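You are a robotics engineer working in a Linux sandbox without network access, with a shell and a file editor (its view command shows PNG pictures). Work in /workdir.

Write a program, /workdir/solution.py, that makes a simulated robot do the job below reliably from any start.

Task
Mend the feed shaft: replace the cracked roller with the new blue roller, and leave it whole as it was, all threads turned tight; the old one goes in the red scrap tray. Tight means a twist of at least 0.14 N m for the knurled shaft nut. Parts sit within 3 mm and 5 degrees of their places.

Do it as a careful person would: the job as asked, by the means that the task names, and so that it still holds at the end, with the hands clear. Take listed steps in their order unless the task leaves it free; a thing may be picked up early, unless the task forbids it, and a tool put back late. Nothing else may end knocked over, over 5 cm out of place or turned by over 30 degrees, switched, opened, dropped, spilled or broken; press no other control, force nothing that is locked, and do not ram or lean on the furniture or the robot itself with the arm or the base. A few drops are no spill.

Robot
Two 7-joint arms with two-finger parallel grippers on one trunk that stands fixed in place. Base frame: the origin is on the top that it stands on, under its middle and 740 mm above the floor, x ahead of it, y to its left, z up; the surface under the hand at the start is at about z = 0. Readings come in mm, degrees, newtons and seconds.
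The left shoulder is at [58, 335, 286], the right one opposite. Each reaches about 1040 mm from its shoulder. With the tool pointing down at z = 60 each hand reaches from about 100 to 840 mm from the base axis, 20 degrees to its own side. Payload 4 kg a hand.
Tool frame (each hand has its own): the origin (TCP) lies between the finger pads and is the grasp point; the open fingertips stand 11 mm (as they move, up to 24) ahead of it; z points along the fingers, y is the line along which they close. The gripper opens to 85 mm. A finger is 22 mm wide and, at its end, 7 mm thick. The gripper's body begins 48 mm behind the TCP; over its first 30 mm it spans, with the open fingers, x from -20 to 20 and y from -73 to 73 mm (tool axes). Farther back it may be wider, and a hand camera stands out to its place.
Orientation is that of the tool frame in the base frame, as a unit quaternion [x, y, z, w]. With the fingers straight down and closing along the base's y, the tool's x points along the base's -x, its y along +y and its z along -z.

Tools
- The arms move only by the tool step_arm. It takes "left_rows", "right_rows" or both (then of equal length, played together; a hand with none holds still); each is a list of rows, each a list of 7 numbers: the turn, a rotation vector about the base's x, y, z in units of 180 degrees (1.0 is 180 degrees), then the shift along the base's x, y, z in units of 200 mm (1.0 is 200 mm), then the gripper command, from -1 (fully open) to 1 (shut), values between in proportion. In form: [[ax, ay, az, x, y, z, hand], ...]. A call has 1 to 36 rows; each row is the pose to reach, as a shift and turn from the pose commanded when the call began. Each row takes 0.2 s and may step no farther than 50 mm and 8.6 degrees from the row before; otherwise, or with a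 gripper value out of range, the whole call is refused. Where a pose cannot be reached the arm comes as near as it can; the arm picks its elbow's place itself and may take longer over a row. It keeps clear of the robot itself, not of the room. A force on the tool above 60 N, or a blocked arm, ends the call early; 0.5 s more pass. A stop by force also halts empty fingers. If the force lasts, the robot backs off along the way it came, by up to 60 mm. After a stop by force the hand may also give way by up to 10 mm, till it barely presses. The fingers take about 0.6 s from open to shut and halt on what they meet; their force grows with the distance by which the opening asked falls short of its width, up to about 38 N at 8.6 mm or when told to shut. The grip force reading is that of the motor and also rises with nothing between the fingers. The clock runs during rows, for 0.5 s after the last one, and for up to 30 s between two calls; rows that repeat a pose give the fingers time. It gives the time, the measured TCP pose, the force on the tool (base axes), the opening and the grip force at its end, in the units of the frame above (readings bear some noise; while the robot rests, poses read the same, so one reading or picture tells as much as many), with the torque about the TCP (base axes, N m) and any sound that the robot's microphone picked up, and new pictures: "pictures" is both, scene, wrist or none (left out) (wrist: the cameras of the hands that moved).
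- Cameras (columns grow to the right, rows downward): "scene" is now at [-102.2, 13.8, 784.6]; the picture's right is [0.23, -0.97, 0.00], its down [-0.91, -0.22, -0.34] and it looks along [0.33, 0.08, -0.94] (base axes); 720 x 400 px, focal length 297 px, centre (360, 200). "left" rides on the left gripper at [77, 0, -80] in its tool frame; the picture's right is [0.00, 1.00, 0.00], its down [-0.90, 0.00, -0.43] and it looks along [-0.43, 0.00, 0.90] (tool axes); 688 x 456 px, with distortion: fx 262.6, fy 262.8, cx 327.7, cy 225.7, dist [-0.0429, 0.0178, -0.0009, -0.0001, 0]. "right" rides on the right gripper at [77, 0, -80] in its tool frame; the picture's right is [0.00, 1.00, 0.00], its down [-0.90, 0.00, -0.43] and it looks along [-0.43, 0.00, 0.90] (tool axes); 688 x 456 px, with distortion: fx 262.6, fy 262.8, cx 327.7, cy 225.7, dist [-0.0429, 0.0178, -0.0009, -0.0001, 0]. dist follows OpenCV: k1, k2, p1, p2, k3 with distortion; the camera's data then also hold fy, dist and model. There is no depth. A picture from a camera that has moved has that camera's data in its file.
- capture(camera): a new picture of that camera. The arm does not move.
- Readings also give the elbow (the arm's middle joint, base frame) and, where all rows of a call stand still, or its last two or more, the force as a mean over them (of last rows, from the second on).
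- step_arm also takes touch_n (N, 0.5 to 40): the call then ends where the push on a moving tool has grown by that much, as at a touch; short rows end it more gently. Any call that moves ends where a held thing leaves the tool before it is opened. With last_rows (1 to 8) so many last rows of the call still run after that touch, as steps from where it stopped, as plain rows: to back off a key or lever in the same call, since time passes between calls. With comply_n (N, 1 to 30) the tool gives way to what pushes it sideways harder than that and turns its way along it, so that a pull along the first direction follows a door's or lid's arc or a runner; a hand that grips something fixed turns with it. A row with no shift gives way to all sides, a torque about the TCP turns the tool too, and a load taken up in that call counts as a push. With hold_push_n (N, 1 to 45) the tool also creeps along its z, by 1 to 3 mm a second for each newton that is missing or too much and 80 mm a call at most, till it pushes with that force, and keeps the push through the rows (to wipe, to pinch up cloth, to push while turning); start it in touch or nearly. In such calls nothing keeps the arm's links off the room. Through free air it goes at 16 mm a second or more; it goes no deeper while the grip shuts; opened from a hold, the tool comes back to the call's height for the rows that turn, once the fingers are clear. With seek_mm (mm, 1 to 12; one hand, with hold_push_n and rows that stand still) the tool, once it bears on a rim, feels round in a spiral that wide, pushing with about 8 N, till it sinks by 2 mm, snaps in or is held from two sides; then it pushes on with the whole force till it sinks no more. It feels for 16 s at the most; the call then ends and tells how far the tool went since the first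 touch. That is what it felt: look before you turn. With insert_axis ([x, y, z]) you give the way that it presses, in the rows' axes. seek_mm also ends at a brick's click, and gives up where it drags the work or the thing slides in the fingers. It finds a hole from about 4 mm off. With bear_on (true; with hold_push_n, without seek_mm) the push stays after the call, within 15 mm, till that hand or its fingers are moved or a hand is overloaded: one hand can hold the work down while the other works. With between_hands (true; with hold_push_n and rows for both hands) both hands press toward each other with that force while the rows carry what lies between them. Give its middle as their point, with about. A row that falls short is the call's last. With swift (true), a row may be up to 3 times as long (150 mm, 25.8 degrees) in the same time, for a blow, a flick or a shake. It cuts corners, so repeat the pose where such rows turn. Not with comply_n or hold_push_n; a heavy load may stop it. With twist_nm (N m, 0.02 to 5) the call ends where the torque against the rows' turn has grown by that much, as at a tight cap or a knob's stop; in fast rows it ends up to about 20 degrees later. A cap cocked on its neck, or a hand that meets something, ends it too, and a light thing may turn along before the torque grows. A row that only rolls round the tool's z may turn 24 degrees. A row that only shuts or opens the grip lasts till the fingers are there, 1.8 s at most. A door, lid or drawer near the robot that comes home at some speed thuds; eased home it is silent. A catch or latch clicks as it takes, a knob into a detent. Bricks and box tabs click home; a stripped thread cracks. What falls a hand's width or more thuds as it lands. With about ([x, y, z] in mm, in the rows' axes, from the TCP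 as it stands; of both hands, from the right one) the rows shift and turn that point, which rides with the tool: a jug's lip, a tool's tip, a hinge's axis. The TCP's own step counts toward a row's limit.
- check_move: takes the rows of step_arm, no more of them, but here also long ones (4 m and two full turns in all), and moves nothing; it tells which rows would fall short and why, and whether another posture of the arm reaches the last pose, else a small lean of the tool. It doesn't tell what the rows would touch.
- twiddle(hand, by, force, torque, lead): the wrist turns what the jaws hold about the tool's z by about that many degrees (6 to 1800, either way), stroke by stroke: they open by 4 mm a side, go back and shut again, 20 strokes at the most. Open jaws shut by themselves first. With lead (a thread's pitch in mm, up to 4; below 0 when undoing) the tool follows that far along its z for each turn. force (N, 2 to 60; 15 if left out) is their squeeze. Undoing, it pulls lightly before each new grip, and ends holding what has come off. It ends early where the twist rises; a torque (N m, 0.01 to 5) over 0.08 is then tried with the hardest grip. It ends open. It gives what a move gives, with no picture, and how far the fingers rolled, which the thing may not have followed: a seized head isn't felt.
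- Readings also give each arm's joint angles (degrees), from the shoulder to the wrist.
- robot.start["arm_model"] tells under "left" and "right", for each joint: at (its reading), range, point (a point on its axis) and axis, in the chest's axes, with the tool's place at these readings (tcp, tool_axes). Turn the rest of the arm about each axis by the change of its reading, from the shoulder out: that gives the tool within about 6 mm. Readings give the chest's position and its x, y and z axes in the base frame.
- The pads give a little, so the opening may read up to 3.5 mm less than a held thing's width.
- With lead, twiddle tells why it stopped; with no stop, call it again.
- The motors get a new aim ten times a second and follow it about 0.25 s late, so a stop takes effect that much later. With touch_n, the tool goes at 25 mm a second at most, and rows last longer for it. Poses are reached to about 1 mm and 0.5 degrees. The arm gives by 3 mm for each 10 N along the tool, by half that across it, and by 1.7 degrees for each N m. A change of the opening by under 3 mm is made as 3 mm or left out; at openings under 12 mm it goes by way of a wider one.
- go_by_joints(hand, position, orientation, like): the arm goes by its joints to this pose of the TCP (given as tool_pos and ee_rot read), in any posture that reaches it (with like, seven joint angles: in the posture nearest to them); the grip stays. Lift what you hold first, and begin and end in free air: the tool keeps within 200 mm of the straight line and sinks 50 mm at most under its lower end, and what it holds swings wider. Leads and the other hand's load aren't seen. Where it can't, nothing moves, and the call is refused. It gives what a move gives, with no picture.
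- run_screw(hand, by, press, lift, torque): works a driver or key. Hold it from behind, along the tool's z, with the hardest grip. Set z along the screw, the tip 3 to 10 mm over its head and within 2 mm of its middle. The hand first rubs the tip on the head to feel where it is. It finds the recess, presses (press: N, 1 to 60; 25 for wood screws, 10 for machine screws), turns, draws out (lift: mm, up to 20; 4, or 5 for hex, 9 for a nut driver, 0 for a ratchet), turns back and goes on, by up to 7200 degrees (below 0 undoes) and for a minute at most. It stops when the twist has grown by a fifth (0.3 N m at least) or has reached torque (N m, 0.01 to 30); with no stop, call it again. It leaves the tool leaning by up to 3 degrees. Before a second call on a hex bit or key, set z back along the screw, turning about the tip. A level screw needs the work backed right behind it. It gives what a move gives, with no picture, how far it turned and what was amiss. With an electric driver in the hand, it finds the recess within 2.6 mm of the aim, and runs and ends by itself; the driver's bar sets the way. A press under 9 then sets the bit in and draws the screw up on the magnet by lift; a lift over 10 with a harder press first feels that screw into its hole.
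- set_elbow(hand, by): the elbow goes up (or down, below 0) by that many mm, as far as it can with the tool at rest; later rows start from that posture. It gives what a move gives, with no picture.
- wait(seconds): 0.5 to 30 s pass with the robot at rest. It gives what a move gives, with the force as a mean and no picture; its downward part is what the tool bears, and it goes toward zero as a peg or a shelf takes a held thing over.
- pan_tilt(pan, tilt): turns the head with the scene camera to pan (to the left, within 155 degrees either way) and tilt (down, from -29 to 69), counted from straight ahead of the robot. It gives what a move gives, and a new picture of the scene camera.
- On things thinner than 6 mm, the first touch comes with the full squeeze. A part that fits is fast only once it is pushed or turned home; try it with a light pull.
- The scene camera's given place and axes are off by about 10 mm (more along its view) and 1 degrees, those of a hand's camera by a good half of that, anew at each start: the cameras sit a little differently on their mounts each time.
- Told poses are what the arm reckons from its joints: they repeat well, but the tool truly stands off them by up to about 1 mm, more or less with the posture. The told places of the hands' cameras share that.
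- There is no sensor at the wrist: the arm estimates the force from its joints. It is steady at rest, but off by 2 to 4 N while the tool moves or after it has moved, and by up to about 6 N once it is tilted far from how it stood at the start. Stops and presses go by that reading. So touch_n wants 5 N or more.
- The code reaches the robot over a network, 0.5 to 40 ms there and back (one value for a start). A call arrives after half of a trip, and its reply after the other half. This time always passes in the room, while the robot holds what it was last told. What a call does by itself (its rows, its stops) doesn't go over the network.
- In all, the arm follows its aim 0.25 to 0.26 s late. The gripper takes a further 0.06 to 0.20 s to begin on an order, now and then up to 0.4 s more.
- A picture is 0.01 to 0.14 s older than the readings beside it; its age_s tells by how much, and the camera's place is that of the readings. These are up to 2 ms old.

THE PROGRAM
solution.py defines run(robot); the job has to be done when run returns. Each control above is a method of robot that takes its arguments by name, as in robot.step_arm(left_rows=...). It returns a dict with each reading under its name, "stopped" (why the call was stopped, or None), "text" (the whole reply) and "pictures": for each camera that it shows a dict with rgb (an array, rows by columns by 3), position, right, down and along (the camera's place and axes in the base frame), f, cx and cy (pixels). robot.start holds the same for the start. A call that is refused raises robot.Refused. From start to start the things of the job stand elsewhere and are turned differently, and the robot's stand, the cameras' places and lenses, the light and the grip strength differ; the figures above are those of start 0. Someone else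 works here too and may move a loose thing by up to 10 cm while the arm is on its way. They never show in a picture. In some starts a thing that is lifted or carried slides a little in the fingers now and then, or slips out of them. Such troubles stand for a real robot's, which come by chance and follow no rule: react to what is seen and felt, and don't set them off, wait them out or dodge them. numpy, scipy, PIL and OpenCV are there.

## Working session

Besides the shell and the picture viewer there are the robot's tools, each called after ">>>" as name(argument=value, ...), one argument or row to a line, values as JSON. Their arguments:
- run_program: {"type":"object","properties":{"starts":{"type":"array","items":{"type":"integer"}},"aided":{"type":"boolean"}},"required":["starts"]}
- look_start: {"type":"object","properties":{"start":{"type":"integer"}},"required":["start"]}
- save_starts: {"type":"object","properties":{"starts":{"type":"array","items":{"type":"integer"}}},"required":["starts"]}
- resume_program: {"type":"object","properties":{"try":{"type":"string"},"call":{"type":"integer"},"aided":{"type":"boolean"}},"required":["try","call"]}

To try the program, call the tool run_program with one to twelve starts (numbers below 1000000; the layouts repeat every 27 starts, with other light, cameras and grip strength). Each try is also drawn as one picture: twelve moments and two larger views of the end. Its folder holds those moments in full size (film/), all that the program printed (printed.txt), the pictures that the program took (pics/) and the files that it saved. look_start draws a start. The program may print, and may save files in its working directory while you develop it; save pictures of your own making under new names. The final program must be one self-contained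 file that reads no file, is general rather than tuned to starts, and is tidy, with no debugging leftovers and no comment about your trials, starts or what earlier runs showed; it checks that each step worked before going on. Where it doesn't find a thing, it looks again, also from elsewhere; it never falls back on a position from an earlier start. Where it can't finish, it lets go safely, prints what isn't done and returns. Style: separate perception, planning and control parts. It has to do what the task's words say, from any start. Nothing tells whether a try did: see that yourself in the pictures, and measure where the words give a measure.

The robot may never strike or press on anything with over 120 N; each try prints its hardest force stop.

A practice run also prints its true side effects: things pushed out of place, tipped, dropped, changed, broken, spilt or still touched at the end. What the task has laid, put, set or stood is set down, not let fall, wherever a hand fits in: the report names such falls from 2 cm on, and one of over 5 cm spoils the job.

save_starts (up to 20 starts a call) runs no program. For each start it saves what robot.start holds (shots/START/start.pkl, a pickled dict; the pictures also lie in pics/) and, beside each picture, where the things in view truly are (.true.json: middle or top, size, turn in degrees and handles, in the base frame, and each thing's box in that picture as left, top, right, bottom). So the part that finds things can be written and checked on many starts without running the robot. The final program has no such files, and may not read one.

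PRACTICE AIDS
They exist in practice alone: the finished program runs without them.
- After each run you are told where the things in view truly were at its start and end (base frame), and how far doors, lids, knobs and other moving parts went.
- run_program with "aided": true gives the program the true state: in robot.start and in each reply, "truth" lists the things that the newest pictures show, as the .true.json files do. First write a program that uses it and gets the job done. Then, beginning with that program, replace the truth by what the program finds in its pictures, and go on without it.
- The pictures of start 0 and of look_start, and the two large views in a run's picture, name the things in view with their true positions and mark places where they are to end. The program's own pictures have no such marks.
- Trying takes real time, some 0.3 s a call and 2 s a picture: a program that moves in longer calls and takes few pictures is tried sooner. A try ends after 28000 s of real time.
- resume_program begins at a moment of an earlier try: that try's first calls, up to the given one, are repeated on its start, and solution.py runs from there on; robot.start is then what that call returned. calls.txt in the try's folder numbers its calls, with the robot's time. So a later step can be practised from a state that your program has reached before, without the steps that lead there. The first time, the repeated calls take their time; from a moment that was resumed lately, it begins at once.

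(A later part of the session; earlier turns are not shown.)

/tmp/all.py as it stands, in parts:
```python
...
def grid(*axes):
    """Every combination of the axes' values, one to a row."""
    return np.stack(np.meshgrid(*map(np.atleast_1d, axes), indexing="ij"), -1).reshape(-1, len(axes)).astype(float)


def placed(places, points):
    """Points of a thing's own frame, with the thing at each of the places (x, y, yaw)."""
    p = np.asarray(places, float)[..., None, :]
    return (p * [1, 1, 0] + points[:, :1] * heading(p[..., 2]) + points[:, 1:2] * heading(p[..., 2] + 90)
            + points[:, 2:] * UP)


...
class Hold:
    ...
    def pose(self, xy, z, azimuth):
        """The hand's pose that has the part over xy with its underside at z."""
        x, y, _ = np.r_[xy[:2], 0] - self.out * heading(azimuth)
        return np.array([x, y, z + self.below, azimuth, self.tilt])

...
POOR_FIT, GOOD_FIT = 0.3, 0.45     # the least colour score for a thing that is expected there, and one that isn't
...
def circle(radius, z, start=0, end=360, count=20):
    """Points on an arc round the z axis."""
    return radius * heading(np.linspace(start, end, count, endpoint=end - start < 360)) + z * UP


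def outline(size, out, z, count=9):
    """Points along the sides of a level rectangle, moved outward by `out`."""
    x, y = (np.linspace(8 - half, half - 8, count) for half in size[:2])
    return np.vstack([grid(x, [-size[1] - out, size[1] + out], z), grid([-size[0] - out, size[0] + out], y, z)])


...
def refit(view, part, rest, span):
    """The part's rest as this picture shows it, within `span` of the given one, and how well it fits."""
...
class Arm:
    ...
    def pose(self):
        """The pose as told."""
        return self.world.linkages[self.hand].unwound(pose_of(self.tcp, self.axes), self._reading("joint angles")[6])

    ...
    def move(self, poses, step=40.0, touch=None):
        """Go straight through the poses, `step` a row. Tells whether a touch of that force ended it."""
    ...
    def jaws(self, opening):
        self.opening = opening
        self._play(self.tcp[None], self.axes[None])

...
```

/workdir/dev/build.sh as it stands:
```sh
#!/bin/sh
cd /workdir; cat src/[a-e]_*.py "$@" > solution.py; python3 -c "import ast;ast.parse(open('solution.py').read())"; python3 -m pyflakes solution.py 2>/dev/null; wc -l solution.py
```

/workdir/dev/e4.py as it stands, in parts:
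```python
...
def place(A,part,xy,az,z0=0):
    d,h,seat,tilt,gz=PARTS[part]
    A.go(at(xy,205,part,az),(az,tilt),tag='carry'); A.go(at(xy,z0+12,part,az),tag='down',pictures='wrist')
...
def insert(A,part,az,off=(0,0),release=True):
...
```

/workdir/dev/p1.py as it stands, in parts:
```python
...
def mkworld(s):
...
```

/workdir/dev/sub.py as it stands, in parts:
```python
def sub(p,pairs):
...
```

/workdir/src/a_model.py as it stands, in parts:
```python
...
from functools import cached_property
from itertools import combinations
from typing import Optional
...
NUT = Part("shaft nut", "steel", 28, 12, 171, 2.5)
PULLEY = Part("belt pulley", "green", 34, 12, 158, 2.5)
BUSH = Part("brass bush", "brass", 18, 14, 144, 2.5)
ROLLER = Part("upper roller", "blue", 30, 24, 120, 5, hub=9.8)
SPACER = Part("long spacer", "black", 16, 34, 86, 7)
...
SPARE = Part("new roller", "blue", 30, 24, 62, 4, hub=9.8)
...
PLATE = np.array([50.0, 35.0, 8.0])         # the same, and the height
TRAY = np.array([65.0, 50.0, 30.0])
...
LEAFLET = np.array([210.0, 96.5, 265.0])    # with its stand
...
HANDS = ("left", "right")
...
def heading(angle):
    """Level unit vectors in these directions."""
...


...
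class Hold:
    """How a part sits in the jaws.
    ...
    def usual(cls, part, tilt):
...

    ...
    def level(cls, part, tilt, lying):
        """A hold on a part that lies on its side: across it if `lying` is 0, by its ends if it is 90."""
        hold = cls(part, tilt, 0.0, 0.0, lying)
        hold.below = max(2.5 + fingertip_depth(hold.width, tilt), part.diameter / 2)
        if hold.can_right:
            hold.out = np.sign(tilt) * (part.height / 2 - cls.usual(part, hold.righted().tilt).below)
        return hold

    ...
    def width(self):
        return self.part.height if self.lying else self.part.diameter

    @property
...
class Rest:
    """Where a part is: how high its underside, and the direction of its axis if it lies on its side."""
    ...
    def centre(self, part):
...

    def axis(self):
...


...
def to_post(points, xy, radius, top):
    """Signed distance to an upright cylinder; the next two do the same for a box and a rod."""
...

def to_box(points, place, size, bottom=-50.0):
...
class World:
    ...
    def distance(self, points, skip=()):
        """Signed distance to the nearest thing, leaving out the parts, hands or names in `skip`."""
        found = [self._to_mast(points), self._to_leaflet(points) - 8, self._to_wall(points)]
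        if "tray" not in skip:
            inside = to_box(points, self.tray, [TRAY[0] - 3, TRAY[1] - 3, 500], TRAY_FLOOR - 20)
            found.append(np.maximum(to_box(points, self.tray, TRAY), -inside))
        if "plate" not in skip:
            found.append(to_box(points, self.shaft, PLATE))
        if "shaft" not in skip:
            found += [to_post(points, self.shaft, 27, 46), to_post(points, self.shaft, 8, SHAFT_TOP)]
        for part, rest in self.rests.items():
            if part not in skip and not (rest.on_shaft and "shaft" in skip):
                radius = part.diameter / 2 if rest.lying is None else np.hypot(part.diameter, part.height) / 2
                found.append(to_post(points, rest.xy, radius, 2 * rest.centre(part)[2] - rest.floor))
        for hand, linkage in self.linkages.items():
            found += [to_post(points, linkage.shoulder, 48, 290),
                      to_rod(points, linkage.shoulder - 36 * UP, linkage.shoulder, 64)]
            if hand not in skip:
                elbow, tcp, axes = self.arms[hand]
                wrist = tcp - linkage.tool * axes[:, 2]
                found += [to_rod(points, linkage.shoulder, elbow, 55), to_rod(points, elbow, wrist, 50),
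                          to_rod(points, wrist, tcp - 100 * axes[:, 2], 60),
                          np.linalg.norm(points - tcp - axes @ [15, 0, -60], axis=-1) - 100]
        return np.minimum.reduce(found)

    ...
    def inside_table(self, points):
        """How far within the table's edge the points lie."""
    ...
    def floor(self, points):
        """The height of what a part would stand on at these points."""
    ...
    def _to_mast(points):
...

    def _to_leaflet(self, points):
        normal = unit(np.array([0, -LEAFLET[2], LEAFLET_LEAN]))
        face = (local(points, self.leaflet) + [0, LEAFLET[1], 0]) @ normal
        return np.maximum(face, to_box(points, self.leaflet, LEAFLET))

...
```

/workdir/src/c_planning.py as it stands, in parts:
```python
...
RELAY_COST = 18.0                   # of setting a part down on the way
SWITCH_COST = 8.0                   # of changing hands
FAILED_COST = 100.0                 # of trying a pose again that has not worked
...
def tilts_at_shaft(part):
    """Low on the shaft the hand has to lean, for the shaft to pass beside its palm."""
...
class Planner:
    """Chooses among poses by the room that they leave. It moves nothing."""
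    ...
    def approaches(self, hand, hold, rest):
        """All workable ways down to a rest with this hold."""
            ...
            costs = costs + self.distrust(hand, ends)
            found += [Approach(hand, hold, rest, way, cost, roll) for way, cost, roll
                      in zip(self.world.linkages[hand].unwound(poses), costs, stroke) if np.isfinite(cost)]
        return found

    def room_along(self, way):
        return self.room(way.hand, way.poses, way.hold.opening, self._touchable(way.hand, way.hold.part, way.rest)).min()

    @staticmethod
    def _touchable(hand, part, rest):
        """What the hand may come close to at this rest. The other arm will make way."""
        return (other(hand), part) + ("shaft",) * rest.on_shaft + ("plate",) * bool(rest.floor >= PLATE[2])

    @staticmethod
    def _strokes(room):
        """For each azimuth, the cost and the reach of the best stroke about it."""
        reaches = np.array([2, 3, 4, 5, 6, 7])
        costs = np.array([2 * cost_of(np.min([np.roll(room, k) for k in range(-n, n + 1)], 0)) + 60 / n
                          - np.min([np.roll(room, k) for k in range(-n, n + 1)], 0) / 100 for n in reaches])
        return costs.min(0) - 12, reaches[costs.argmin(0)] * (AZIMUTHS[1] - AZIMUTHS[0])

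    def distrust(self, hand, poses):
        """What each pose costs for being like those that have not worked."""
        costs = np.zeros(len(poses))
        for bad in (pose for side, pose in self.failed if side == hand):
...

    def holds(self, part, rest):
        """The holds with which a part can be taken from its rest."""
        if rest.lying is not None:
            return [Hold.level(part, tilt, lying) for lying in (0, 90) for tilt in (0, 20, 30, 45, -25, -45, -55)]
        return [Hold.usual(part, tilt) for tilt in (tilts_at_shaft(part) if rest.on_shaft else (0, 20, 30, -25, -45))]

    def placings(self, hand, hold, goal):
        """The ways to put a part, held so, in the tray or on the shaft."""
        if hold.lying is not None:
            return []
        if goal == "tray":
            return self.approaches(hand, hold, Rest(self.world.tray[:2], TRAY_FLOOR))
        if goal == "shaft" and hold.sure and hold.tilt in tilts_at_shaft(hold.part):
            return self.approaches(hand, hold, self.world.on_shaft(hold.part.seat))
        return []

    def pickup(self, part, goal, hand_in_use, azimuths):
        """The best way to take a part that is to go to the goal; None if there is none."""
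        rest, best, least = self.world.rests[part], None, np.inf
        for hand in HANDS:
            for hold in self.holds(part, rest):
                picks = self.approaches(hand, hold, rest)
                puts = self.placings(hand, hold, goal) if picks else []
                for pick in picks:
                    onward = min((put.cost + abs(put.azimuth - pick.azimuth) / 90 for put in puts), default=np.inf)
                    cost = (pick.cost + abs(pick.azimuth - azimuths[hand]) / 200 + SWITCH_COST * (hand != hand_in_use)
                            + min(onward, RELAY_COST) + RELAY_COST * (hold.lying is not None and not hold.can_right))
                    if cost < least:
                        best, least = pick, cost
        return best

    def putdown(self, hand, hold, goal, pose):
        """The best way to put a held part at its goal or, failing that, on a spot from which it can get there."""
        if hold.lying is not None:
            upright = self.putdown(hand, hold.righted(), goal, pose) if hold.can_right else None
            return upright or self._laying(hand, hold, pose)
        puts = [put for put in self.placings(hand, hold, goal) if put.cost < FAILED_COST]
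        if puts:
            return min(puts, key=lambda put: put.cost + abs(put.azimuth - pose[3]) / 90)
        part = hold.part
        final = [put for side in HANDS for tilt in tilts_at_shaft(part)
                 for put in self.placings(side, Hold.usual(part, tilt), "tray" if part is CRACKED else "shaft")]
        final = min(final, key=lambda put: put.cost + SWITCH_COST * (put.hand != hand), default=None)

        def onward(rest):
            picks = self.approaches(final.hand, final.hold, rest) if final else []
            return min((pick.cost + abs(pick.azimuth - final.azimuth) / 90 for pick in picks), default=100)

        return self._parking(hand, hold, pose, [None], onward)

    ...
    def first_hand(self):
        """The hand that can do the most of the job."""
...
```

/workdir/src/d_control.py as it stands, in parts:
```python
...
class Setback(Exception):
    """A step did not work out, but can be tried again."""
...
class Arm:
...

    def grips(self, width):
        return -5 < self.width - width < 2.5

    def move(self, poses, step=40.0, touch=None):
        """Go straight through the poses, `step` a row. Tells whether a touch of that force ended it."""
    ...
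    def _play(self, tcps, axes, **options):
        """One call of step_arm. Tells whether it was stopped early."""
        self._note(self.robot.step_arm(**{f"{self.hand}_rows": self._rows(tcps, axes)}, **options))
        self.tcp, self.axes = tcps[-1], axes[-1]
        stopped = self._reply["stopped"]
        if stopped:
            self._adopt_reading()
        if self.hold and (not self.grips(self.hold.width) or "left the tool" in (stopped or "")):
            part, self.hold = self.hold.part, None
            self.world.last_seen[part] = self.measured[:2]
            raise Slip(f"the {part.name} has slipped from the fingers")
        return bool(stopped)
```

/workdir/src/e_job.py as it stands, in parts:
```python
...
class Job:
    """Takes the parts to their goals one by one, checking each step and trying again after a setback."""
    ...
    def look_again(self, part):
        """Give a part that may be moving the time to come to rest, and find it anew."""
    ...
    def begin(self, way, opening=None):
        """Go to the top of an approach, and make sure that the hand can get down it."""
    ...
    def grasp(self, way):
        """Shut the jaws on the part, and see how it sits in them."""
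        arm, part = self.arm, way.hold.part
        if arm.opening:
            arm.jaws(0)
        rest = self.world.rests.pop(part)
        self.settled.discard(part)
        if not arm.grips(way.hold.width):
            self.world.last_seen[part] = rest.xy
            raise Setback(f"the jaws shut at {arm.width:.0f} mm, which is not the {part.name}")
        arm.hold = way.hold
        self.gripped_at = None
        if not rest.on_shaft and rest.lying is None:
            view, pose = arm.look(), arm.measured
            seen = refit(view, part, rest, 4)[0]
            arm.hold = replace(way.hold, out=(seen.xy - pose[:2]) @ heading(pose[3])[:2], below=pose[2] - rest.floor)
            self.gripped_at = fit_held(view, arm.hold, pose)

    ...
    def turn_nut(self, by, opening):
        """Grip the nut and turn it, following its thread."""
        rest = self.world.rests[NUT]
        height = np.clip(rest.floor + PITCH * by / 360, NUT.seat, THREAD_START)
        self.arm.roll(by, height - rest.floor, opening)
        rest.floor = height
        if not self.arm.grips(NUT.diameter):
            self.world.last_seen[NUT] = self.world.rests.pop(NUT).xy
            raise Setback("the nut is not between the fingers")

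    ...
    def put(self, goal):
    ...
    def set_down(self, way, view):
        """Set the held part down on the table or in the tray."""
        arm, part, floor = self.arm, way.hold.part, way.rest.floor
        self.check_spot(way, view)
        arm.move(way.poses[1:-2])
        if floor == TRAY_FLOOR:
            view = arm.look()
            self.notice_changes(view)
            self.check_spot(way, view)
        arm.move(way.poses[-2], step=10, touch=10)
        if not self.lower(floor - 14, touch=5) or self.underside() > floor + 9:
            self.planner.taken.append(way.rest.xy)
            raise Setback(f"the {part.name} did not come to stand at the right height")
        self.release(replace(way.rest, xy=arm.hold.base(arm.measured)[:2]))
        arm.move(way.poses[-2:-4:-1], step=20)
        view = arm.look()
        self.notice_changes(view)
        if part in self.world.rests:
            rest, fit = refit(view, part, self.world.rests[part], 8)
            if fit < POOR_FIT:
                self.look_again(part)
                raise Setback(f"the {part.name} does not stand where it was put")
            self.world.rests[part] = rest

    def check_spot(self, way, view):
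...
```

View /workdir/runs/018_start190/film.png

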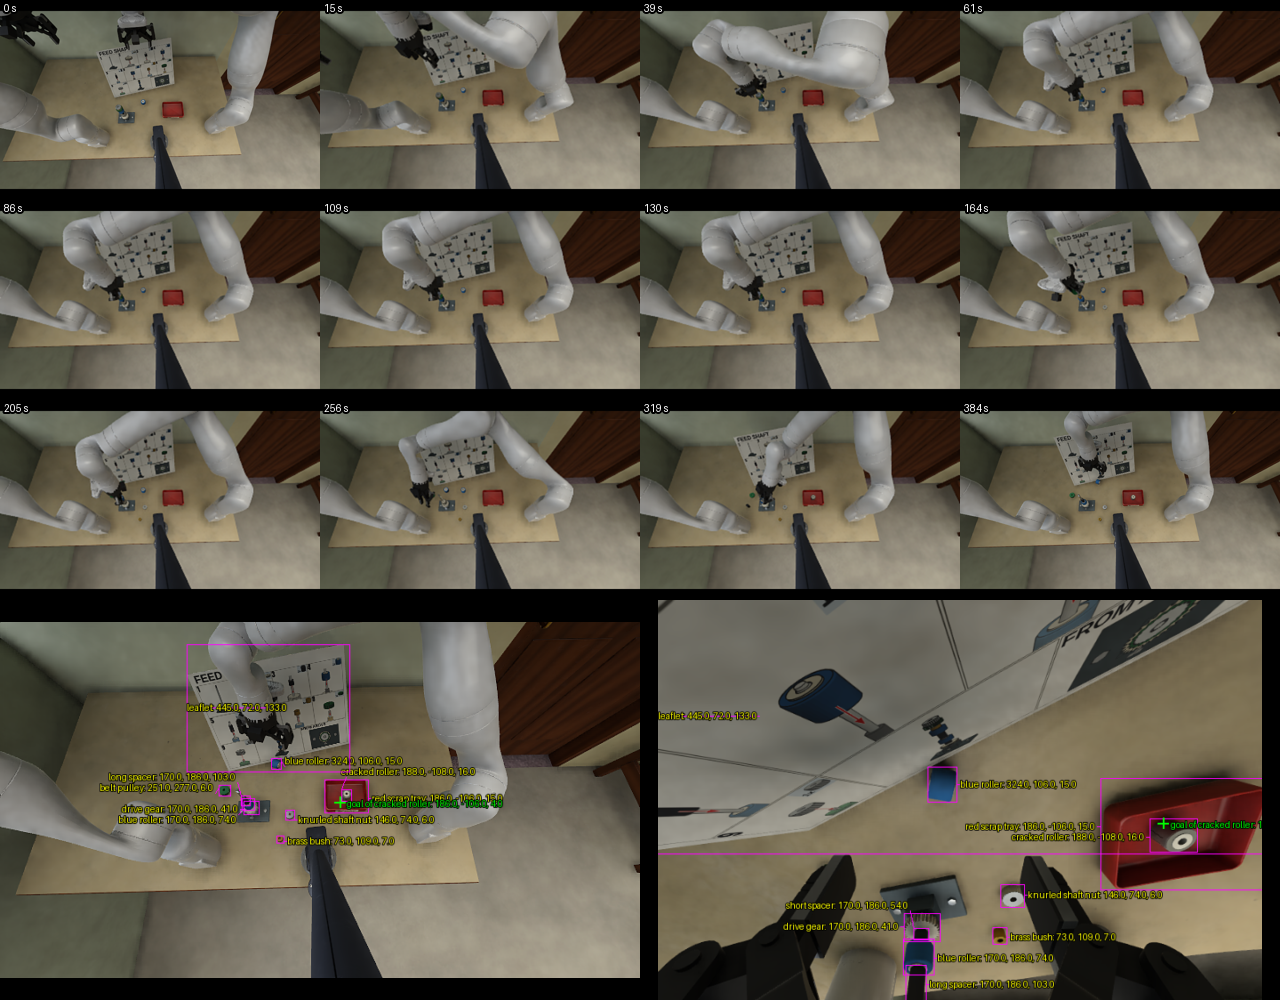

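```bash
cd /workdir && cat dev/p2.py | head -70; cat dev/util.py | head -30; cat dev/sub.py; for s in 200 201 207 208 209 189 192 204 214 190 210 212; do grep measure_shaft runs/018_start$s/printed.txt | sed 's/.*leaf/leaf/; s/table.*//' | tr '\n' ' '; python3 - <<E
import json
for l in open('runs/018_start$s/log.jsonl'):
    r=json.loads(l)['reply']
    t=[t for t in r.get('truth') or [] if t['name']=='leaflet']
    if t: print(t[0].get('centre'),t[0].get('yaw'),t[0].get('size')); break
E
done
```

```text
exec(open('/workdir/dev/p1.py').read().split("if __name__")[0])
rng=np.random.default_rng(0); mode=sys.argv[1]; bad=[]; n=0
for s in map(int,sys.argv[2:]):
    st,w,poses=mkworld(s); P=Planner(w); hand=P.first_hand()
    for h in HANDS: w.arms[h]=(w.linkages[h].shoulder+[0,0,420],w.linkages[h].shoulder+[0,0,900],np.eye(3))
    for part in (NUT,PULLEY,BUSH,ROLLER,SPACER):
        del w.rests[part]; w.rests[part]=P.putdown(hand,Hold.usual(part,tilts_at_shaft(part)[0]),'table',np.r_[w.shaft[:2],229,0,0]).rest
    for k in range(30):
        part=[NUT,PULLEY,BUSH,ROLLER,SPACER,SPARE][rng.integers(6)] if mode=='move' else [BUSH,ROLLER,SPACER,SPACER,SPARE,PULLEY,NUT][rng.integers(5)]
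        old=w.rests.pop(part)
        while True:
            xy=old.xy+rng.uniform(40,100)*heading(rng.uniform(0,360))[:2] if mode=='move' else w.shaft[:2]+rng.uniform(50,260)*heading(rng.uniform(0,360))[:2]
            p=np.r_[xy,6]; gap=w.distance(p,HANDS)-part.diameter/2
            if gap>(8 if mode=='move' else 1) and w.inside_table(p)>15 and w.floor(p[None])[0]==0: break
        w.rests[part]=Rest(xy,0.,None if mode=='move' else rng.uniform(0,180)); n+=1
        if P.pickup(part,'shaft',hand,{h:0 for h in HANDS}) is None:
            near={'mast':w._to_mast(p),'leaf':w._to_leaflet(p),'plate':to_box(p,w.shaft,PLATE),'tray':to_box(p,w.tray,TRAY),'base':min(to_post(p,l.shoulder,48,290) for l in w.linkages.values()),'part':min(np.linalg.norm(r.xy-xy)-q.diameter/2 for q,r in w.rests.items() if q is not part)}
            bad.append(1); print(s,part.name,xy.round(),{k:round(float(v)) for k,v in near.items() if v<70})
        w.rests[part]=old
print(len(bad),'of',n)
import json,cv2,numpy as np,pickle
def load(f):
    d=json.load(open(f[:-4]+'.json')); d={k:(np.array(v,float) if isinstance(v,list) else v) for k,v in d.items()}
    d['rgb']=cv2.imread(f)[:,:,::-1].copy(); return d
def proj(c,P):
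    P=np.asarray(P,float)-c['position']; z=P@c['along']; x=P@c['right']/z; y=P@c['down']/z
    if 'dist' in c:
        k1,k2,p1,p2,k3=c['dist']; r=x*x+y*y; g=1+k1*r+k2*r*r
        x,y=x*g+2*p1*x*y+p2*(r+2*x*x), y*g+p1*(r+2*y*y)+2*p2*x*y
    return np.stack([c['f']*x+c['cx'],c.get('fy',c['f'])*y+c['cy']],-1)
def ray(c,u,v):
    K=np.array([[c['f'],0,c['cx']],[0,c.get('fy',c['f']),c['cy']],[0,0,1]])
    x,y=cv2.undistortPoints(np.array([[[u,v]]],float),K,np.array(c.get('dist',np.zeros(5))))[0,0]
    d=c['along']+x*c['right']+y*c['down']; return d/np.linalg.norm(d)
def onz(c,u,v,z=0):
    d=ray(c,u,v); return c['position']+d*(z-c['position'][2])/d[2]
def tri(obs):
    A=np.zeros((3,3));b=np.zeros(3)
    for c,u,v in obs:
        d=ray(c,u,v);M=np.eye(3)-np.outer(d,d);A+=M;b+=M@c['position']
    return np.linalg.solve(A,b)
def ortho(c,x0=-300,x1=800,y0=-900,y1=900,res=3,z=0):
    X,Y=np.meshgrid(np.arange(x1,x0,-res),np.arange(y1,y0,-res),indexing='ij')
    uv=proj(c,np.stack([X,Y,np.full_like(X,z)],-1)).astype(np.float32)
    return cv2.remap(c['rgb'],uv[...,0],uv[...,1],cv2.INTER_LINEAR)
import glob,os
def runlog(run):
    L=[json.loads(l) for l in open(run+'/log.jsonl')]
    files={c:sorted(f for f in glob.glob(f'{run}/pics/*_{c}.png') if not os.path.basename(f).startswith('000_')) for c in ('left','right','scene')}
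    for c in files: files[c].sort(key=lambda f:int(os.path.basename(f).split('_')[0]))
def sub(p,pairs):
    s=open(p).read()
    for a,b in pairs:
        if isinstance(a,tuple):
            i=s.index(a[0]); j=s.index(a[1],i); s=s[:i]+b+s[j:]
        else:
            assert s.count(a)==1,(p,a,s.count(a)); s=s.replace(a,b)
    open(p,'w').write(s)
leaf [ 478.7  -37.7 -108.9]  [490.0, -59.0, 133.0] -110.0 [420.0, 193.0, 265.0]
leaf [431.7 115.5 -78.6]  [430.0, 117.0, 133.0] -78.0 [420.0, 193.0, 265.0]
leaf [361.5 -12.2 -30.7]  [359.0, -18.0, 133.0] -31.0 [420.0, 193.0, 265.0]
leaf [356.9 -51.4 -56.3]  [353.0, -50.0, 133.0] -55.0 [420.0, 193.0, 265.0]
leaf [459.   69.6 -86.1]  [451.0, 61.0, 133.0] -86.0 [420.0, 193.0, 265.0]
leaf [454.  250.8 -85.3]  [454.0, 252.0, 133.0] -86.0 [420.0, 193.0, 265.0]
leaf [447.8 278.4 -72.3]  [444.0, 275.0, 133.0] -74.0 [420.0, 193.0, 265.0]
leaf [492.3 203.6 -94.9]  [491.0, 200.0, 133.0] -97.0 [420.0, 193.0, 265.0]
leaf [354.6 260.4 -82.2]  [354.0, 254.0, 133.0] -84.0 [420.0, 193.0, 265.0]
leaf [450.6  74.7 -81.7]  [445.0, 72.0, 133.0] -81.0 [420.0, 193.0, 265.0]
leaf [ 414.9  163.2 -102. ]  [413.0, 165.0, 133.0] -103.0 [420.0, 193.0, 265.0]
leaf [469.7  62.4 -98.4]  [467.0, 62.0, 133.0] -100.0 [420.0, 193.0, 265.0]
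```

```bash
cd /workdir && cp -r src /tmp/src_018 && cat > /tmp/e.py <<'E'
import sys; sys.path.insert(0,'dev')
from sub import sub
sub('src/a_model.py',[
('''        """A hold on a part that lies on its side: across it if `lying` is 0, by its ends if it is 90."""''',
 '''        """A hold on a part that lies on its side: across it if `lying` is 0, by its ends if it is 90, else askew."""'''),
('''        return self.part.height if self.lying else self.part.diameter
''','''        return float(np.abs(heading(self.lying or 0)) @ [self.part.diameter, self.part.height, 0])

    def fits(self, width):
        """Whether jaws that have shut at this width hold the part. One that is taken askew may square up in them."""
        least = min(self.part.diameter, self.part.height) if (self.lying or 0) % 90 else self.width
        return least - 5 < width < self.width + 2.5
'''),
("self._to_leaflet(points) - 8, ","self._to_leaflet(points), "),
('''    def _to_leaflet(self, points):
''','''    def _to_leaflet(self, points):
        """The card's place is less certain toward its top, so a margin grows with the height."""
'''),
("return np.maximum(face, to_box(points, self.leaflet, LEAFLET))","return np.maximum(face, to_box(points, self.leaflet, LEAFLET)) - np.clip(points[..., 2] / 6, 0, 8)"),
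])
sub('src/c_planning.py',[
('''    def placings(self, hand, hold, goal):''','''    @staticmethod
    def makeshift_holds(part, rest):
        """Holds, off the middle or askew, that will do to take a part out of a cramped place."""
        tilts = (0, 20, 45, -25, -45)
        holds = ([Hold.usual(part, tilt) for tilt in tilts] if rest.lying is None else
                 [Hold.level(part, tilt, lying) for tilt in tilts for lying in range(10, 180, 20)])
        return [replace(hold, out=out, sure=False) for hold in holds for out in (-7, 0, 7)] * (not rest.on_shaft)

    def placings(self, hand, hold, goal):'''),
('''    def holds(self, part, rest):''','''    @staticmethod
    def holds(part, rest):'''),
(('''    def pickup(self''','''    def putdown('''),'''    def pickup(self, part, goal, hand_in_use, azimuths):
        """The best way to take a part that is to go to the goal; None if there is none."""
        rest, best, least = self.world.rests[part], None, np.inf
        for holds, extra in ((self.holds(part, rest), 0), (self.makeshift_holds(part, rest), RELAY_COST)):
            for hand, hold in product(HANDS, holds if least > FAILED_COST else []):
                picks = self.approaches(hand, hold, rest)
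                puts = self.placings(hand, hold, goal) if picks else []
                fixed = (extra + SWITCH_COST * (hand != hand_in_use)
                         + RELAY_COST * (hold.lying is not None and not hold.can_right))
                for pick in picks:
                    onward = min([RELAY_COST] + [put.cost + abs(put.azimuth - pick.azimuth) / 90 for put in puts])
                    cost = fixed + pick.cost + abs(pick.azimuth - azimuths[hand]) / 200 + onward
                    if cost < least:
                        best, least = pick, cost
        return best

'''),
])
sub('src/a_model.py',[("from itertools import combinations","from itertools import combinations, product")])
sub('src/d_control.py',[
('''    def grips(self, width):
        return -5 < self.width - width < 2.5

''',''),
("not self.grips(self.hold.width)","not self.hold.fits(self.width)"),
])
sub('src/e_job.py',[
("if not arm.grips(way.hold.width):","if not way.hold.fits(arm.width):"),
("if not self.arm.grips(NUT.diameter):","if not Hold.usual(NUT, 0).fits(self.arm.width):"),
('''        if part in self.world.rests:
            rest, fit = refit(view, part, self.world.rests[part], 8)
            if fit < POOR_FIT:
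                self.look_again(part)
                raise Setback(f"the {part.name} does not stand where it was put")
            self.world.rests[part] = rest
''','''        if part in self.world.rests:
            rest, fit = refit(view, part, self.world.rests[part], 8)
            if fit > POOR_FIT and rest.lying is None:
                self.world.rests[part] = rest
            else:
                self.look_again(part)
'''),
])
E
python3 /tmp/e.py && dev/build.sh dev/tail.py && cat > dev/p3.py <<'E'
exec(open('/workdir/dev/p1.py').read().split("if __name__")[0])
import time,collections
rng=np.random.default_rng(0); stat=collections.defaultdict(lambda:[0,0,0])
for s in map(int,sys.argv[1:]):
    st,w,poses=mkworld(s); P=Planner(w); hand=P.first_hand()
    for h in HANDS: w.arms[h]=(w.linkages[h].shoulder+[0,0,420],w.linkages[h].shoulder+[0,0,900],np.eye(3))
    for part in (NUT,PULLEY,BUSH,ROLLER,SPACER):
        del w.rests[part]; w.rests[part]=P.putdown(hand,Hold.usual(part,tilts_at_shaft(part)[0]),'table',np.r_[w.shaft[:2],229,0,0]).rest
    for k in range(24):
        part=[BUSH,ROLLER,SPACER,SPARE,PULLEY,NUT][rng.integers(6)]
        old=w.rests.pop(part)
        while True:
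            xy=w.shaft[:2]+rng.uniform(30,300)*heading(rng.uniform(0,360))[:2]
            lying=None if part in (NUT,PULLEY) or rng.random()<.15 else rng.uniform(0,180)
            r=Rest(xy,0.,lying); c=r.centre(part); a=r.axis(); b=heading((lying or 0)+90); d=np.cross(a,b)
            pts=np.vstack([circle(part.diameter/2,z*part.height/2) for z in (-1,0,1)])@np.array([b,d,a])+c
            gap=w.distance(pts,HANDS).min()
            if -1.5<gap<3 and w.inside_table(c)>15 and w.floor(c[None])[0]==0: break
        w.rests[part]=r; p=np.r_[xy,6]
        near={'mast':w._to_mast(p),'leaf':w._to_leaflet(p),'plate':to_box(p,w.shaft,PLATE),'tray':to_box(p,w.tray,TRAY),'base':min(to_post(p,l.shoulder,48,290) for l in w.linkages.values()),'part':min(np.linalg.norm(r.xy-xy)-q.diameter/2 for q,r in w.rests.items() if q is not part and not r.on_shaft)}
        k=min(near,key=near.get); t=time.time()
        way=P.pickup(part,'shaft',hand,{h:0 for h in HANDS})
        stat[k][2 if way is None else 0 if way.hold.sure else 1]+=1
        if way is None or not way.hold.sure: print(s,part.name,k,xy.round(),lying and round(lying),None if way is None else (way.hold.tilt,way.hold.out,way.hold.lying,round(way.cost)),f'{time.time()-t:.1f}s')
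        w.rests[part]=old
print(dict(stat))
E
python3 dev/p3.py 1 5 11 20
```

```text
1959 solution.py
1 shaft nut base [116. 354.] None (45, -7, None, 14) 0.5s
1 brass bush plate [122. 160.] 121 (-25, 7, 130, 14) 0.8s
1 brass bush plate [155. 248.] 100 None 0.8s
1 brass bush mast [58.  9.] None (45, -7, None, 16) 0.6s
1 long spacer tray [235. -33.] 24 (0, -7, 130, 7) 0.9s
1 new roller tray [170. -23.] 124 (0, 7, 30, 11) 0.9s
1 upper roller plate [171. 248.] 81 (0, -7, 10, 20) 0.9s
1 new roller part [259. 205.] 139 (0, -7, 50, 6) 0.8s
5 upper roller mast [ 64. -25.] 38 (-45, -7, 50, 16) 0.8s
5 new roller tray [ 161. -180.] 31 (0, 7, 130, 7) 0.9s
5 long spacer plate [121. 126.] 127 (0, -7, 30, 6) 0.8s
5 upper roller tray [185. -30.] 152 (0, -7, 30, 11) 0.8s
5 long spacer tray [192. -17.] 27 (0, 7, 110, 14) 0.8s
5 brass bush plate [162. -10.] 11 (0, -7, 110, 22) 0.9s
5 long spacer tray [203. -55.] 100 (-25, 7, 30, 16) 0.8s
5 new roller part [ 44. -93.] 34 (0, -7, 150, 11) 0.8s
5 brass bush mast [-22. -55.] None None 0.5s
11 brass bush tray [ 225. -129.] 119 (0, -7, 110, 17) 0.8s
11 belt pulley base [ 30. 270.] None (20, -7, None, 12) 0.4s
11 upper roller tray [129. -81.] 100 (-25, 7, 50, 7) 0.9s
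11 long spacer base [ 22. 275.] 64 (20, -7, 170, 11) 0.9s
11 shaft nut tray [ 272. -101.] None (0, -7, None, 10) 0.4s
11 belt pulley base [ -0. 300.] None (45, -7, None, 15) 0.7s
11 long spacer tray [283. -63.] 107 (0, 0, 30, 10) 0.9s
20 long spacer tray [ 118. -160.] 118 (0, 0, 30, 8) 1.1s
20 upper roller tray [142. -81.] 27 (20, -7, 130, 26) 0.9s
20 upper roller part [135. 129.] 167 (20, 7, 30, 9) 0.9s
20 brass bush part [265.  11.] 51 (0, -7, 150, 6) 0.9s
20 brass bush tray [ 146. -201.] 114 (20, -7, 130, 17) 0.8s
20 shaft nut tray [ 119. -137.] None (0, 7, None, 12) 0.5s
20 long spacer plate [111. -59.] 97 (-25, 7, 30, 10) 0.9s
20 upper roller plate [106. -33.] 4 None 0.9s
20 new roller tray [ 108. -168.] 78 (0, 7, 70, 7) 0.8s
20 upper roller plate [102. -18.] 125 None 0.9s
20 belt pulley mast [-43.  51.] None (45, -7, None, 28) 0.6s
20 long spacer tray [192. -68.] 4 (20, -7, 30, 8) 0.8s
{'base': [3, 4, 0], 'leaf': [8, 0, 0], 'plate': [17, 5, 3], 'part': [16, 4, 0], 'mast': [0, 3, 1], 'tray': [16, 16, 0]}
```

```bash
cd /workdir && cat > dev/drop2.py <<'E'


# ---- development only: let parts topple beside the tray, the plate or the leaflet, to practise cramped picks ----
_put0=Job.put; _done=set(); _rng2=[]
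def _put(self,goal):
    arm,w=self.arm,self.world; part=arm.hold.part
    if not _rng2: _rng2.append(np.random.default_rng(int(abs(w.shaft[0]*1000))))
    rng=_rng2[0]
    if goal!='table' or part in _done or part is NUT or rng.random()<0.25: _done.add(part); return _put0(self,goal)
    _done.add(part)
    for _ in range(40):
        kind=rng.choice(['tray','tray','plate','leaf'])
        if kind=='tray': p=placed(w.tray,outline(TRAY,part.diameter/2-4,TRAY[2]))
        elif kind=='plate': p=placed(w.shaft,outline(PLATE,part.diameter/2+(1 if part is PULLEY else -3),PLATE[2]+12))
        else: p=placed(w.leaflet,grid(np.linspace(-150,150,9),-LEAFLET[1]-part.diameter/2+6,25))
        p=p[rng.integers(len(p))]
        ways=self.planner.approaches(arm.hand,arm.hold,Rest(p[:2],p[2]+6))
        if ways: break
    else: return _put0(self,goal)
    way=min(ways,key=lambda way:way.cost+abs(way.azimuth-arm.pose[3])/90)
    self.begin(way); arm.move(way.poses[1:-2]); arm.move(way.poses[-2:],step=10,touch=10)
    print(f'[{self.robot.n}] ### DROP {part.name} {kind} at {arm.measured}')
    arm.jaws(part.diameter+14)
Job.put=_put
E
cat > dev/quiet.py <<'E'


# ---- development only: keep the reply short ----
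import builtins
_trace_file=open('trace.txt','w')
def print(*a):
    s=' '.join(map(str,a)); _trace_file.write(s+'\n'); _trace_file.flush()
    if s.startswith(('Not fin','Done','Traceback','Trying','Leaving','The hand')): builtins.print(s[-700:])
E
dev/build.sh dev/tail.py dev/drop2.py dev/quiet.py
```

```text
1991 solution.py
```

>>> run_program(
  starts=[217,221,227,236,218,223,229,240],
  aided=true,
)

```text
start 217: the program ran to its end; ended at 611 s after 393 calls; force stops 0; side effects: none; picture: runs/019_start217/film.png
truly, at the start (base frame, mm): drive gear middle [170.0, 186.0, 41.0], turned -95.0 degrees; blue roller middle [261.0, 76.0, 12.0], turned -146.0 degrees; blue roller middle [170.0, 186.0, 132.0], turned -95.0 degrees; belt pulley middle [170.0, 186.0, 164.0], turned -95.0 degrees; knurled shaft nut middle [170.0, 186.0, 177.0], turned -95.0 degrees; cracked roller middle [170.0, 186.0, 74.0], turned -95.0 degrees; feed scrap top [186.0, -106.0, 4.0], turned -95.0 degrees; leaflet middle [445.0, 72.0, 133.0], turned -81.0 degrees; red scrap tray middle [186.0, -106.0, 15.0], turned -95.0 degrees
truly, at the end (base frame, mm): drive gear middle [170.0, 186.0, 41.0], turned -95.0 degrees; blue roller middle [171.0, 186.0, 74.0], turned -146.0 degrees; blue roller middle [171.0, 186.0, 132.0], turned -64.0 degrees; belt pulley middle [171.0, 186.0, 164.0], turned -109.0 degrees; knurled shaft nut middle [170.0, 186.0, 177.0], turned -69.0 degrees; cracked roller middle [186.0, -104.0, 16.0], turned -96.0 degrees; feed scrap top [185.0, -107.0, 4.0], turned -95.0 degrees; leaflet middle [445.0, 72.0, 133.0], turned -81.0 degrees; red scrap tray middle [185.0, -107.0, 15.0], turned -95.0 degrees
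Trying again: the belt pulley has slipped from the fingers.
Trying again: the brass bush has slipped from the fingers.
Trying again: the upper roller has slipped from the fingers.
Trying again: the long spacer has slipped from the fingers.
Done: the new roller is on the shaft, the nut is tight, and the cracked roller is in the tray.

start 221: the program ran to its end; ended at 321 s after 232 calls; force stops 0; side effects: none; picture: runs/019_start221/film.png
truly, at the start (base frame, mm): drive gear middle [141.0, 55.0, 41.0], turned -94.0 degrees; blue roller middle [200.0, 20.0, 12.0], turned -103.0 degrees; long spacer middle [141.0, 55.0, 103.0], turned -94.0 degrees; blue roller middle [141.0, 55.0, 132.0], turned -94.0 degrees; belt pulley middle [141.0, 55.0, 164.0], turned -94.0 degrees; knurled shaft nut middle [141.0, 55.0, 177.0], turned -94.0 degrees; cracked roller middle [141.0, 55.0, 74.0], turned -94.0 degrees; feed scrap top [141.0, -94.0, 4.0], turned 82.0 degrees; leaflet middle [436.0, 15.0, 133.0], turned -89.0 degrees; red scrap tray middle [141.0, -94.0, 15.0], turned 82.0 degrees
truly, at the end (base frame, mm): 
Trying again: the belt pulley has slipped from the fingers.
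Trying again: the brass bush has slipped from the fingers.
Trying again: the upper roller has slipped from the fingers.
Not finished: the upper roller was not found.

start 227: the program ran to its end; ended at 615 s after 409 calls; force stops 0; side effects: none; picture: runs/019_start227/film.png
truly, at the start (base frame, mm): drive gear middle [184.0, 103.0, 41.0], turned -96.0 degrees; blue roller middle [49.0, -90.0, 12.0], turned -126.0 degrees; blue roller middle [184.0, 103.0, 132.0], turned -96.0 degrees; belt pulley middle [184.0, 103.0, 164.0], turned -96.0 degrees; knurled shaft nut middle [184.0, 103.0, 177.0], turned -96.0 degrees; cracked roller middle [184.0, 103.0, 74.0], turned -96.0 degrees; feed scrap top [207.0, -55.0, 4.0], turned -35.0 degrees; leaflet middle [490.0, -59.0, 133.0], turned -110.0 degrees; red scrap tray middle [207.0, -55.0, 15.0], turned -35.0 degrees
truly, at the end (base frame, mm): drive gear middle [184.0, 103.0, 41.0], turned -96.0 degrees; blue roller middle [184.0, 103.0, 74.0], turned -126.0 degrees; long spacer middle [184.0, 103.0, 103.0], turned -97.0 degrees; blue roller middle [184.0, 102.0, 132.0], turned 177.0 degrees; belt pulley middle [184.0, 102.0, 164.0], turned -86.0 degrees; knurled shaft nut middle [184.0, 103.0, 177.0], turned -13.0 degrees; cracked roller middle [207.0, -55.0, 16.0], turned -105.0 degrees; feed scrap top [207.0, -55.0, 4.0], turned -35.0 degrees; red scrap tray middle [207.0, -55.0, 15.0], turned -35.0 degrees; leaflet middle [490.0, -59.0, 133.0], turned -110.0 degrees
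Trying again: the upper roller has slipped from the fingers.
Done: the new roller is on the shaft, the nut is tight, and the cracked roller is in the tray.

start 236: the program ran to its end; ended at 319 s after 235 calls; force stops 0; side effects: none; picture: runs/019_start236/film.png
truly, at the start (base frame, mm): drive gear middle [155.0, -9.0, 41.0], turned -92.0 degrees; blue roller middle [146.0, 98.0, 12.0], turned -141.0 degrees; long spacer middle [155.0, -9.0, 103.0], turned -92.0 degrees; blue roller middle [155.0, -9.0, 132.0], turned -92.0 degrees; belt pulley middle [155.0, -9.0, 164.0], turned -92.0 degrees; knurled shaft nut middle [155.0, -9.0, 177.0], turned -92.0 degrees; cracked roller middle [155.0, -9.0, 74.0], turned -92.0 degrees; feed scrap top [187.0, -141.0, 4.0], turned -118.0 degrees; leaflet middle [451.0, 61.0, 133.0], turned -86.0 degrees; red scrap tray middle [187.0, -141.0, 15.0], turned -118.0 degrees
truly, at the end (base frame, mm): drive gear middle [155.0, -9.0, 41.0], turned -92.0 degrees; blue roller middle [146.0, 98.0, 12.0], turned -141.0 degrees; long spacer middle [155.0, -9.0, 103.0], turned -92.0 degrees; blue roller middle [177.0, -72.0, 42.0], turned -132.0 degrees; brass bush middle [75.0, -114.0, 7.0], turned -83.0 degrees; belt pulley middle [263.0, -248.0, 6.0], turned -94.0 degrees; knurled shaft nut middle [257.0, -10.0, 6.0], turned -14.0 degrees; cracked roller middle [155.0, -9.0, 74.0], turned -92.0 degrees; feed scrap top [187.0, -141.0, 4.0], turned -118.0 degrees; leaflet middle [451.0, 61.0, 133.0], turned -86.0 degrees
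Trying again: the belt pulley has slipped from the fingers.
Trying again: the upper roller has slipped from the fingers.
Not finished: the upper roller was not found.

start 218: the program ran to its end; ended at 671 s after 424 calls; force stops 0; side effects: none; picture: runs/019_start218/film.png
truly, at the start (base frame, mm): drive gear middle [181.0, 114.0, 41.0], turned -95.0 degrees; short spacer middle [181.0, 114.0, 54.0], turned -95.0 degrees; blue roller middle [81.0, 73.0, 12.0], turned 90.0 degrees; long spacer middle [181.0, 114.0, 103.0], turned -95.0 degrees; blue roller middle [181.0, 114.0, 132.0], turned -95.0 degrees; brass bush middle [181.0, 114.0, 151.0], turned -95.0 degrees; belt pulley middle [181.0, 114.0, 164.0], turned -95.0 degrees; knurled shaft nut middle [181.0, 114.0, 177.0], turned -95.0 degrees; cracked roller middle [181.0, 114.0, 74.0], turned -95.0 degrees; feed scrap top [183.0, -53.0, 4.0], turned 117.0 degrees; leaflet middle [489.0, 90.0, 133.0], turned -103.0 degrees
truly, at the end (base frame, mm): drive gear middle [181.0, 114.0, 41.0], turned -94.0 degrees; short spacer middle [181.0, 114.0, 54.0], turned -94.0 degrees; blue roller middle [181.0, 114.0, 74.0], turned 40.0 degrees; long spacer middle [181.0, 114.0, 103.0], turned 28.0 degrees; blue roller middle [181.0, 114.0, 132.0], turned -56.0 degrees; brass bush middle [181.0, 114.0, 151.0], turned -100.0 degrees; belt pulley middle [181.0, 114.0, 164.0], turned -77.0 degrees; knurled shaft nut middle [181.0, 114.0, 177.0], turned -22.0 degrees; cracked roller middle [192.0, -54.0, 16.0], turned -75.0 degrees; feed scrap top [185.0, -55.0, 4.0], turned 117.0 degrees; red scrap tray middle [185.0, -55.0, 15.0], turned 117.0 degrees; leaflet middle [489.0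, 90.0, 133.0], turned -103.0 degrees
Trying again: the belt pulley has slipped from the fingers.
Trying again: the upper roller has slipped from the fingers.
Trying again: the long spacer has slipped from the fingers.
Done: the new roller is on the shaft, the nut is tight, and the cracked roller is in the tray.

start 223: the program ran to its end; ended at 670 s after 434 calls; force stops 0; side effects: none; picture: runs/019_start223/film.png
truly, at the start (base frame, mm): drive gear middle [143.0, 171.0, 41.0], turned -89.0 degrees; blue roller middle [261.0, 171.0, 12.0], turned -4.0 degrees; blue roller middle [143.0, 171.0, 132.0], turned -89.0 degrees; belt pulley middle [143.0, 171.0, 164.0], turned -89.0 degrees; knurled shaft nut middle [143.0, 171.0, 177.0], turned -89.0 degrees; cracked roller middle [143.0, 171.0, 74.0], turned -89.0 degrees; feed scrap top [191.0, -117.0, 4.0], turned -89.0 degrees; leaflet middle [454.0, 162.0, 133.0], turned -92.0 degrees; red scrap tray middle [191.0, -117.0, 15.0], turned -89.0 degrees
truly, at the end (base frame, mm): drive gear middle [143.0, 171.0, 41.0], turned -89.0 degrees; blue roller middle [143.0, 172.0, 74.0], turned -4.0 degrees; blue roller middle [143.0, 171.0, 132.0], turned 135.0 degrees; belt pulley middle [143.0, 172.0, 164.0], turned -78.0 degrees; knurled shaft nut middle [143.0, 171.0, 177.0], turned -22.0 degrees; cracked roller middle [189.0, -117.0, 16.0], turned -89.0 degrees; feed scrap top [190.0, -117.0, 4.0], turned -89.0 degrees; leaflet middle [454.0, 162.0, 133.0], turned -92.0 degrees; red scrap tray middle [190.0, -117.0, 15.0], turned -89.0 degrees
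Trying again: the belt pulley has slipped from the fingers.
Trying again: the upper roller has slipped from the fingers.
Trying again: the long spacer has slipped from the fingers.
Trying again: there is no room for the hand at the long spacer.
Trying again: there is no room for the hand at the long spacer.
Done: the new roller is on the shaft, the nut is tight, and the cracked roller is in the tray.

start 229: the program ran to its end; ended at 591 s after 379 calls; force stops 0; side effects: none; picture: runs/019_start229/film.png
truly, at the start (base frame, mm): drive gear middle [163.0, 161.0, 41.0], turned -87.0 degrees; blue roller middle [184.0, -13.0, 12.0], turned -123.0 degrees; blue roller middle [163.0, 161.0, 132.0], turned -87.0 degrees; belt pulley middle [163.0, 161.0, 164.0], turned -87.0 degrees; knurled shaft nut middle [163.0, 161.0, 177.0], turned -87.0 degrees; cracked roller middle [163.0, 161.0, 74.0], turned -87.0 degrees; feed scrap top [216.0, -127.0, 4.0], turned -87.0 degrees; leaflet middle [421.0, 214.0, 133.0], turned -88.0 degrees; red scrap tray middle [216.0, -127.0, 15.0], turned -87.0 degrees
truly, at the end (base frame, mm): drive gear middle [163.0, 161.0, 41.0], turned -86.0 degrees; blue roller middle [163.0, 161.0, 74.0], turned -162.0 degrees; blue roller middle [163.0, 161.0, 132.0], turned -95.0 degrees; belt pulley middle [163.0, 161.0, 164.0], turned -76.0 degrees; knurled shaft nut middle [163.0, 161.0, 177.0], turned -2.0 degrees; cracked roller middle [219.0, -125.0, 16.0], turned -87.0 degrees; feed scrap top [216.0, -127.0, 4.0], turned -87.0 degrees; leaflet middle [421.0, 214.0, 133.0], turned -88.0 degrees; red scrap tray middle [216.0, -127.0, 15.0], turned -87.0 degrees
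Trying again: the upper roller has slipped from the fingers.
Done: the new roller is on the shaft, the nut is tight, and the cracked roller is in the tray.

start 240: the program ran to its end; ended at 261 s after 202 calls; force stops 0; side effects: none; picture: runs/019_start240/film.png
truly, at the start (base frame, mm): drive gear middle [121.0, 96.0, 41.0], turned -94.0 degrees; blue roller middle [222.0, 114.0, 12.0], turned -165.0 degrees; blue roller middle [121.0, 96.0, 132.0], turned -94.0 degrees; belt pulley middle [121.0, 96.0, 164.0], turned -94.0 degrees; knurled shaft nut middle [121.0, 96.0, 177.0], turned -94.0 degrees; cracked roller middle [121.0, 96.0, 74.0], turned -94.0 degrees; feed scrap top [122.0, -85.0, 4.0], turned 79.0 degrees; leaflet middle [423.0, 5.0, 133.0], turned -110.0 degrees
truly, at the end (base frame, mm): drive gear middle [121.0, 96.0, 41.0], turned -94.0 degrees; short spacer middle [121.0, 96.0, 54.0], turned -94.0 degrees; blue roller middle [222.0, 114.0, 12.0], turned -165.0 degrees; long spacer middle [121.0, 96.0, 103.0], turned -94.0 degrees; blue roller middle [121.0, 96.0, 132.0], turned -94.0 degrees; brass bush middle [282.0, -66.0, 7.0], turned -136.0 degrees; belt pulley middle [239.0, -50.0, 6.0], turned -102.0 degrees; knurled shaft nut middle [192.0, 219.0, 6.0], turned -13.0 degrees; cracked roller middle [121.0, 96.0, 74.0], turned -94.0 degrees; feed scrap top [122.0, -85.0, 4.0], turned 79.0 degrees; leaflet middle [424.0, 5.0, 133.0], turned -110.0 degrees
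Trying again: the belt pulley has slipped from the fingers.
Trying again: the brass bush has slipped from the fingers.
Not finished: the brass bush was not found.
```

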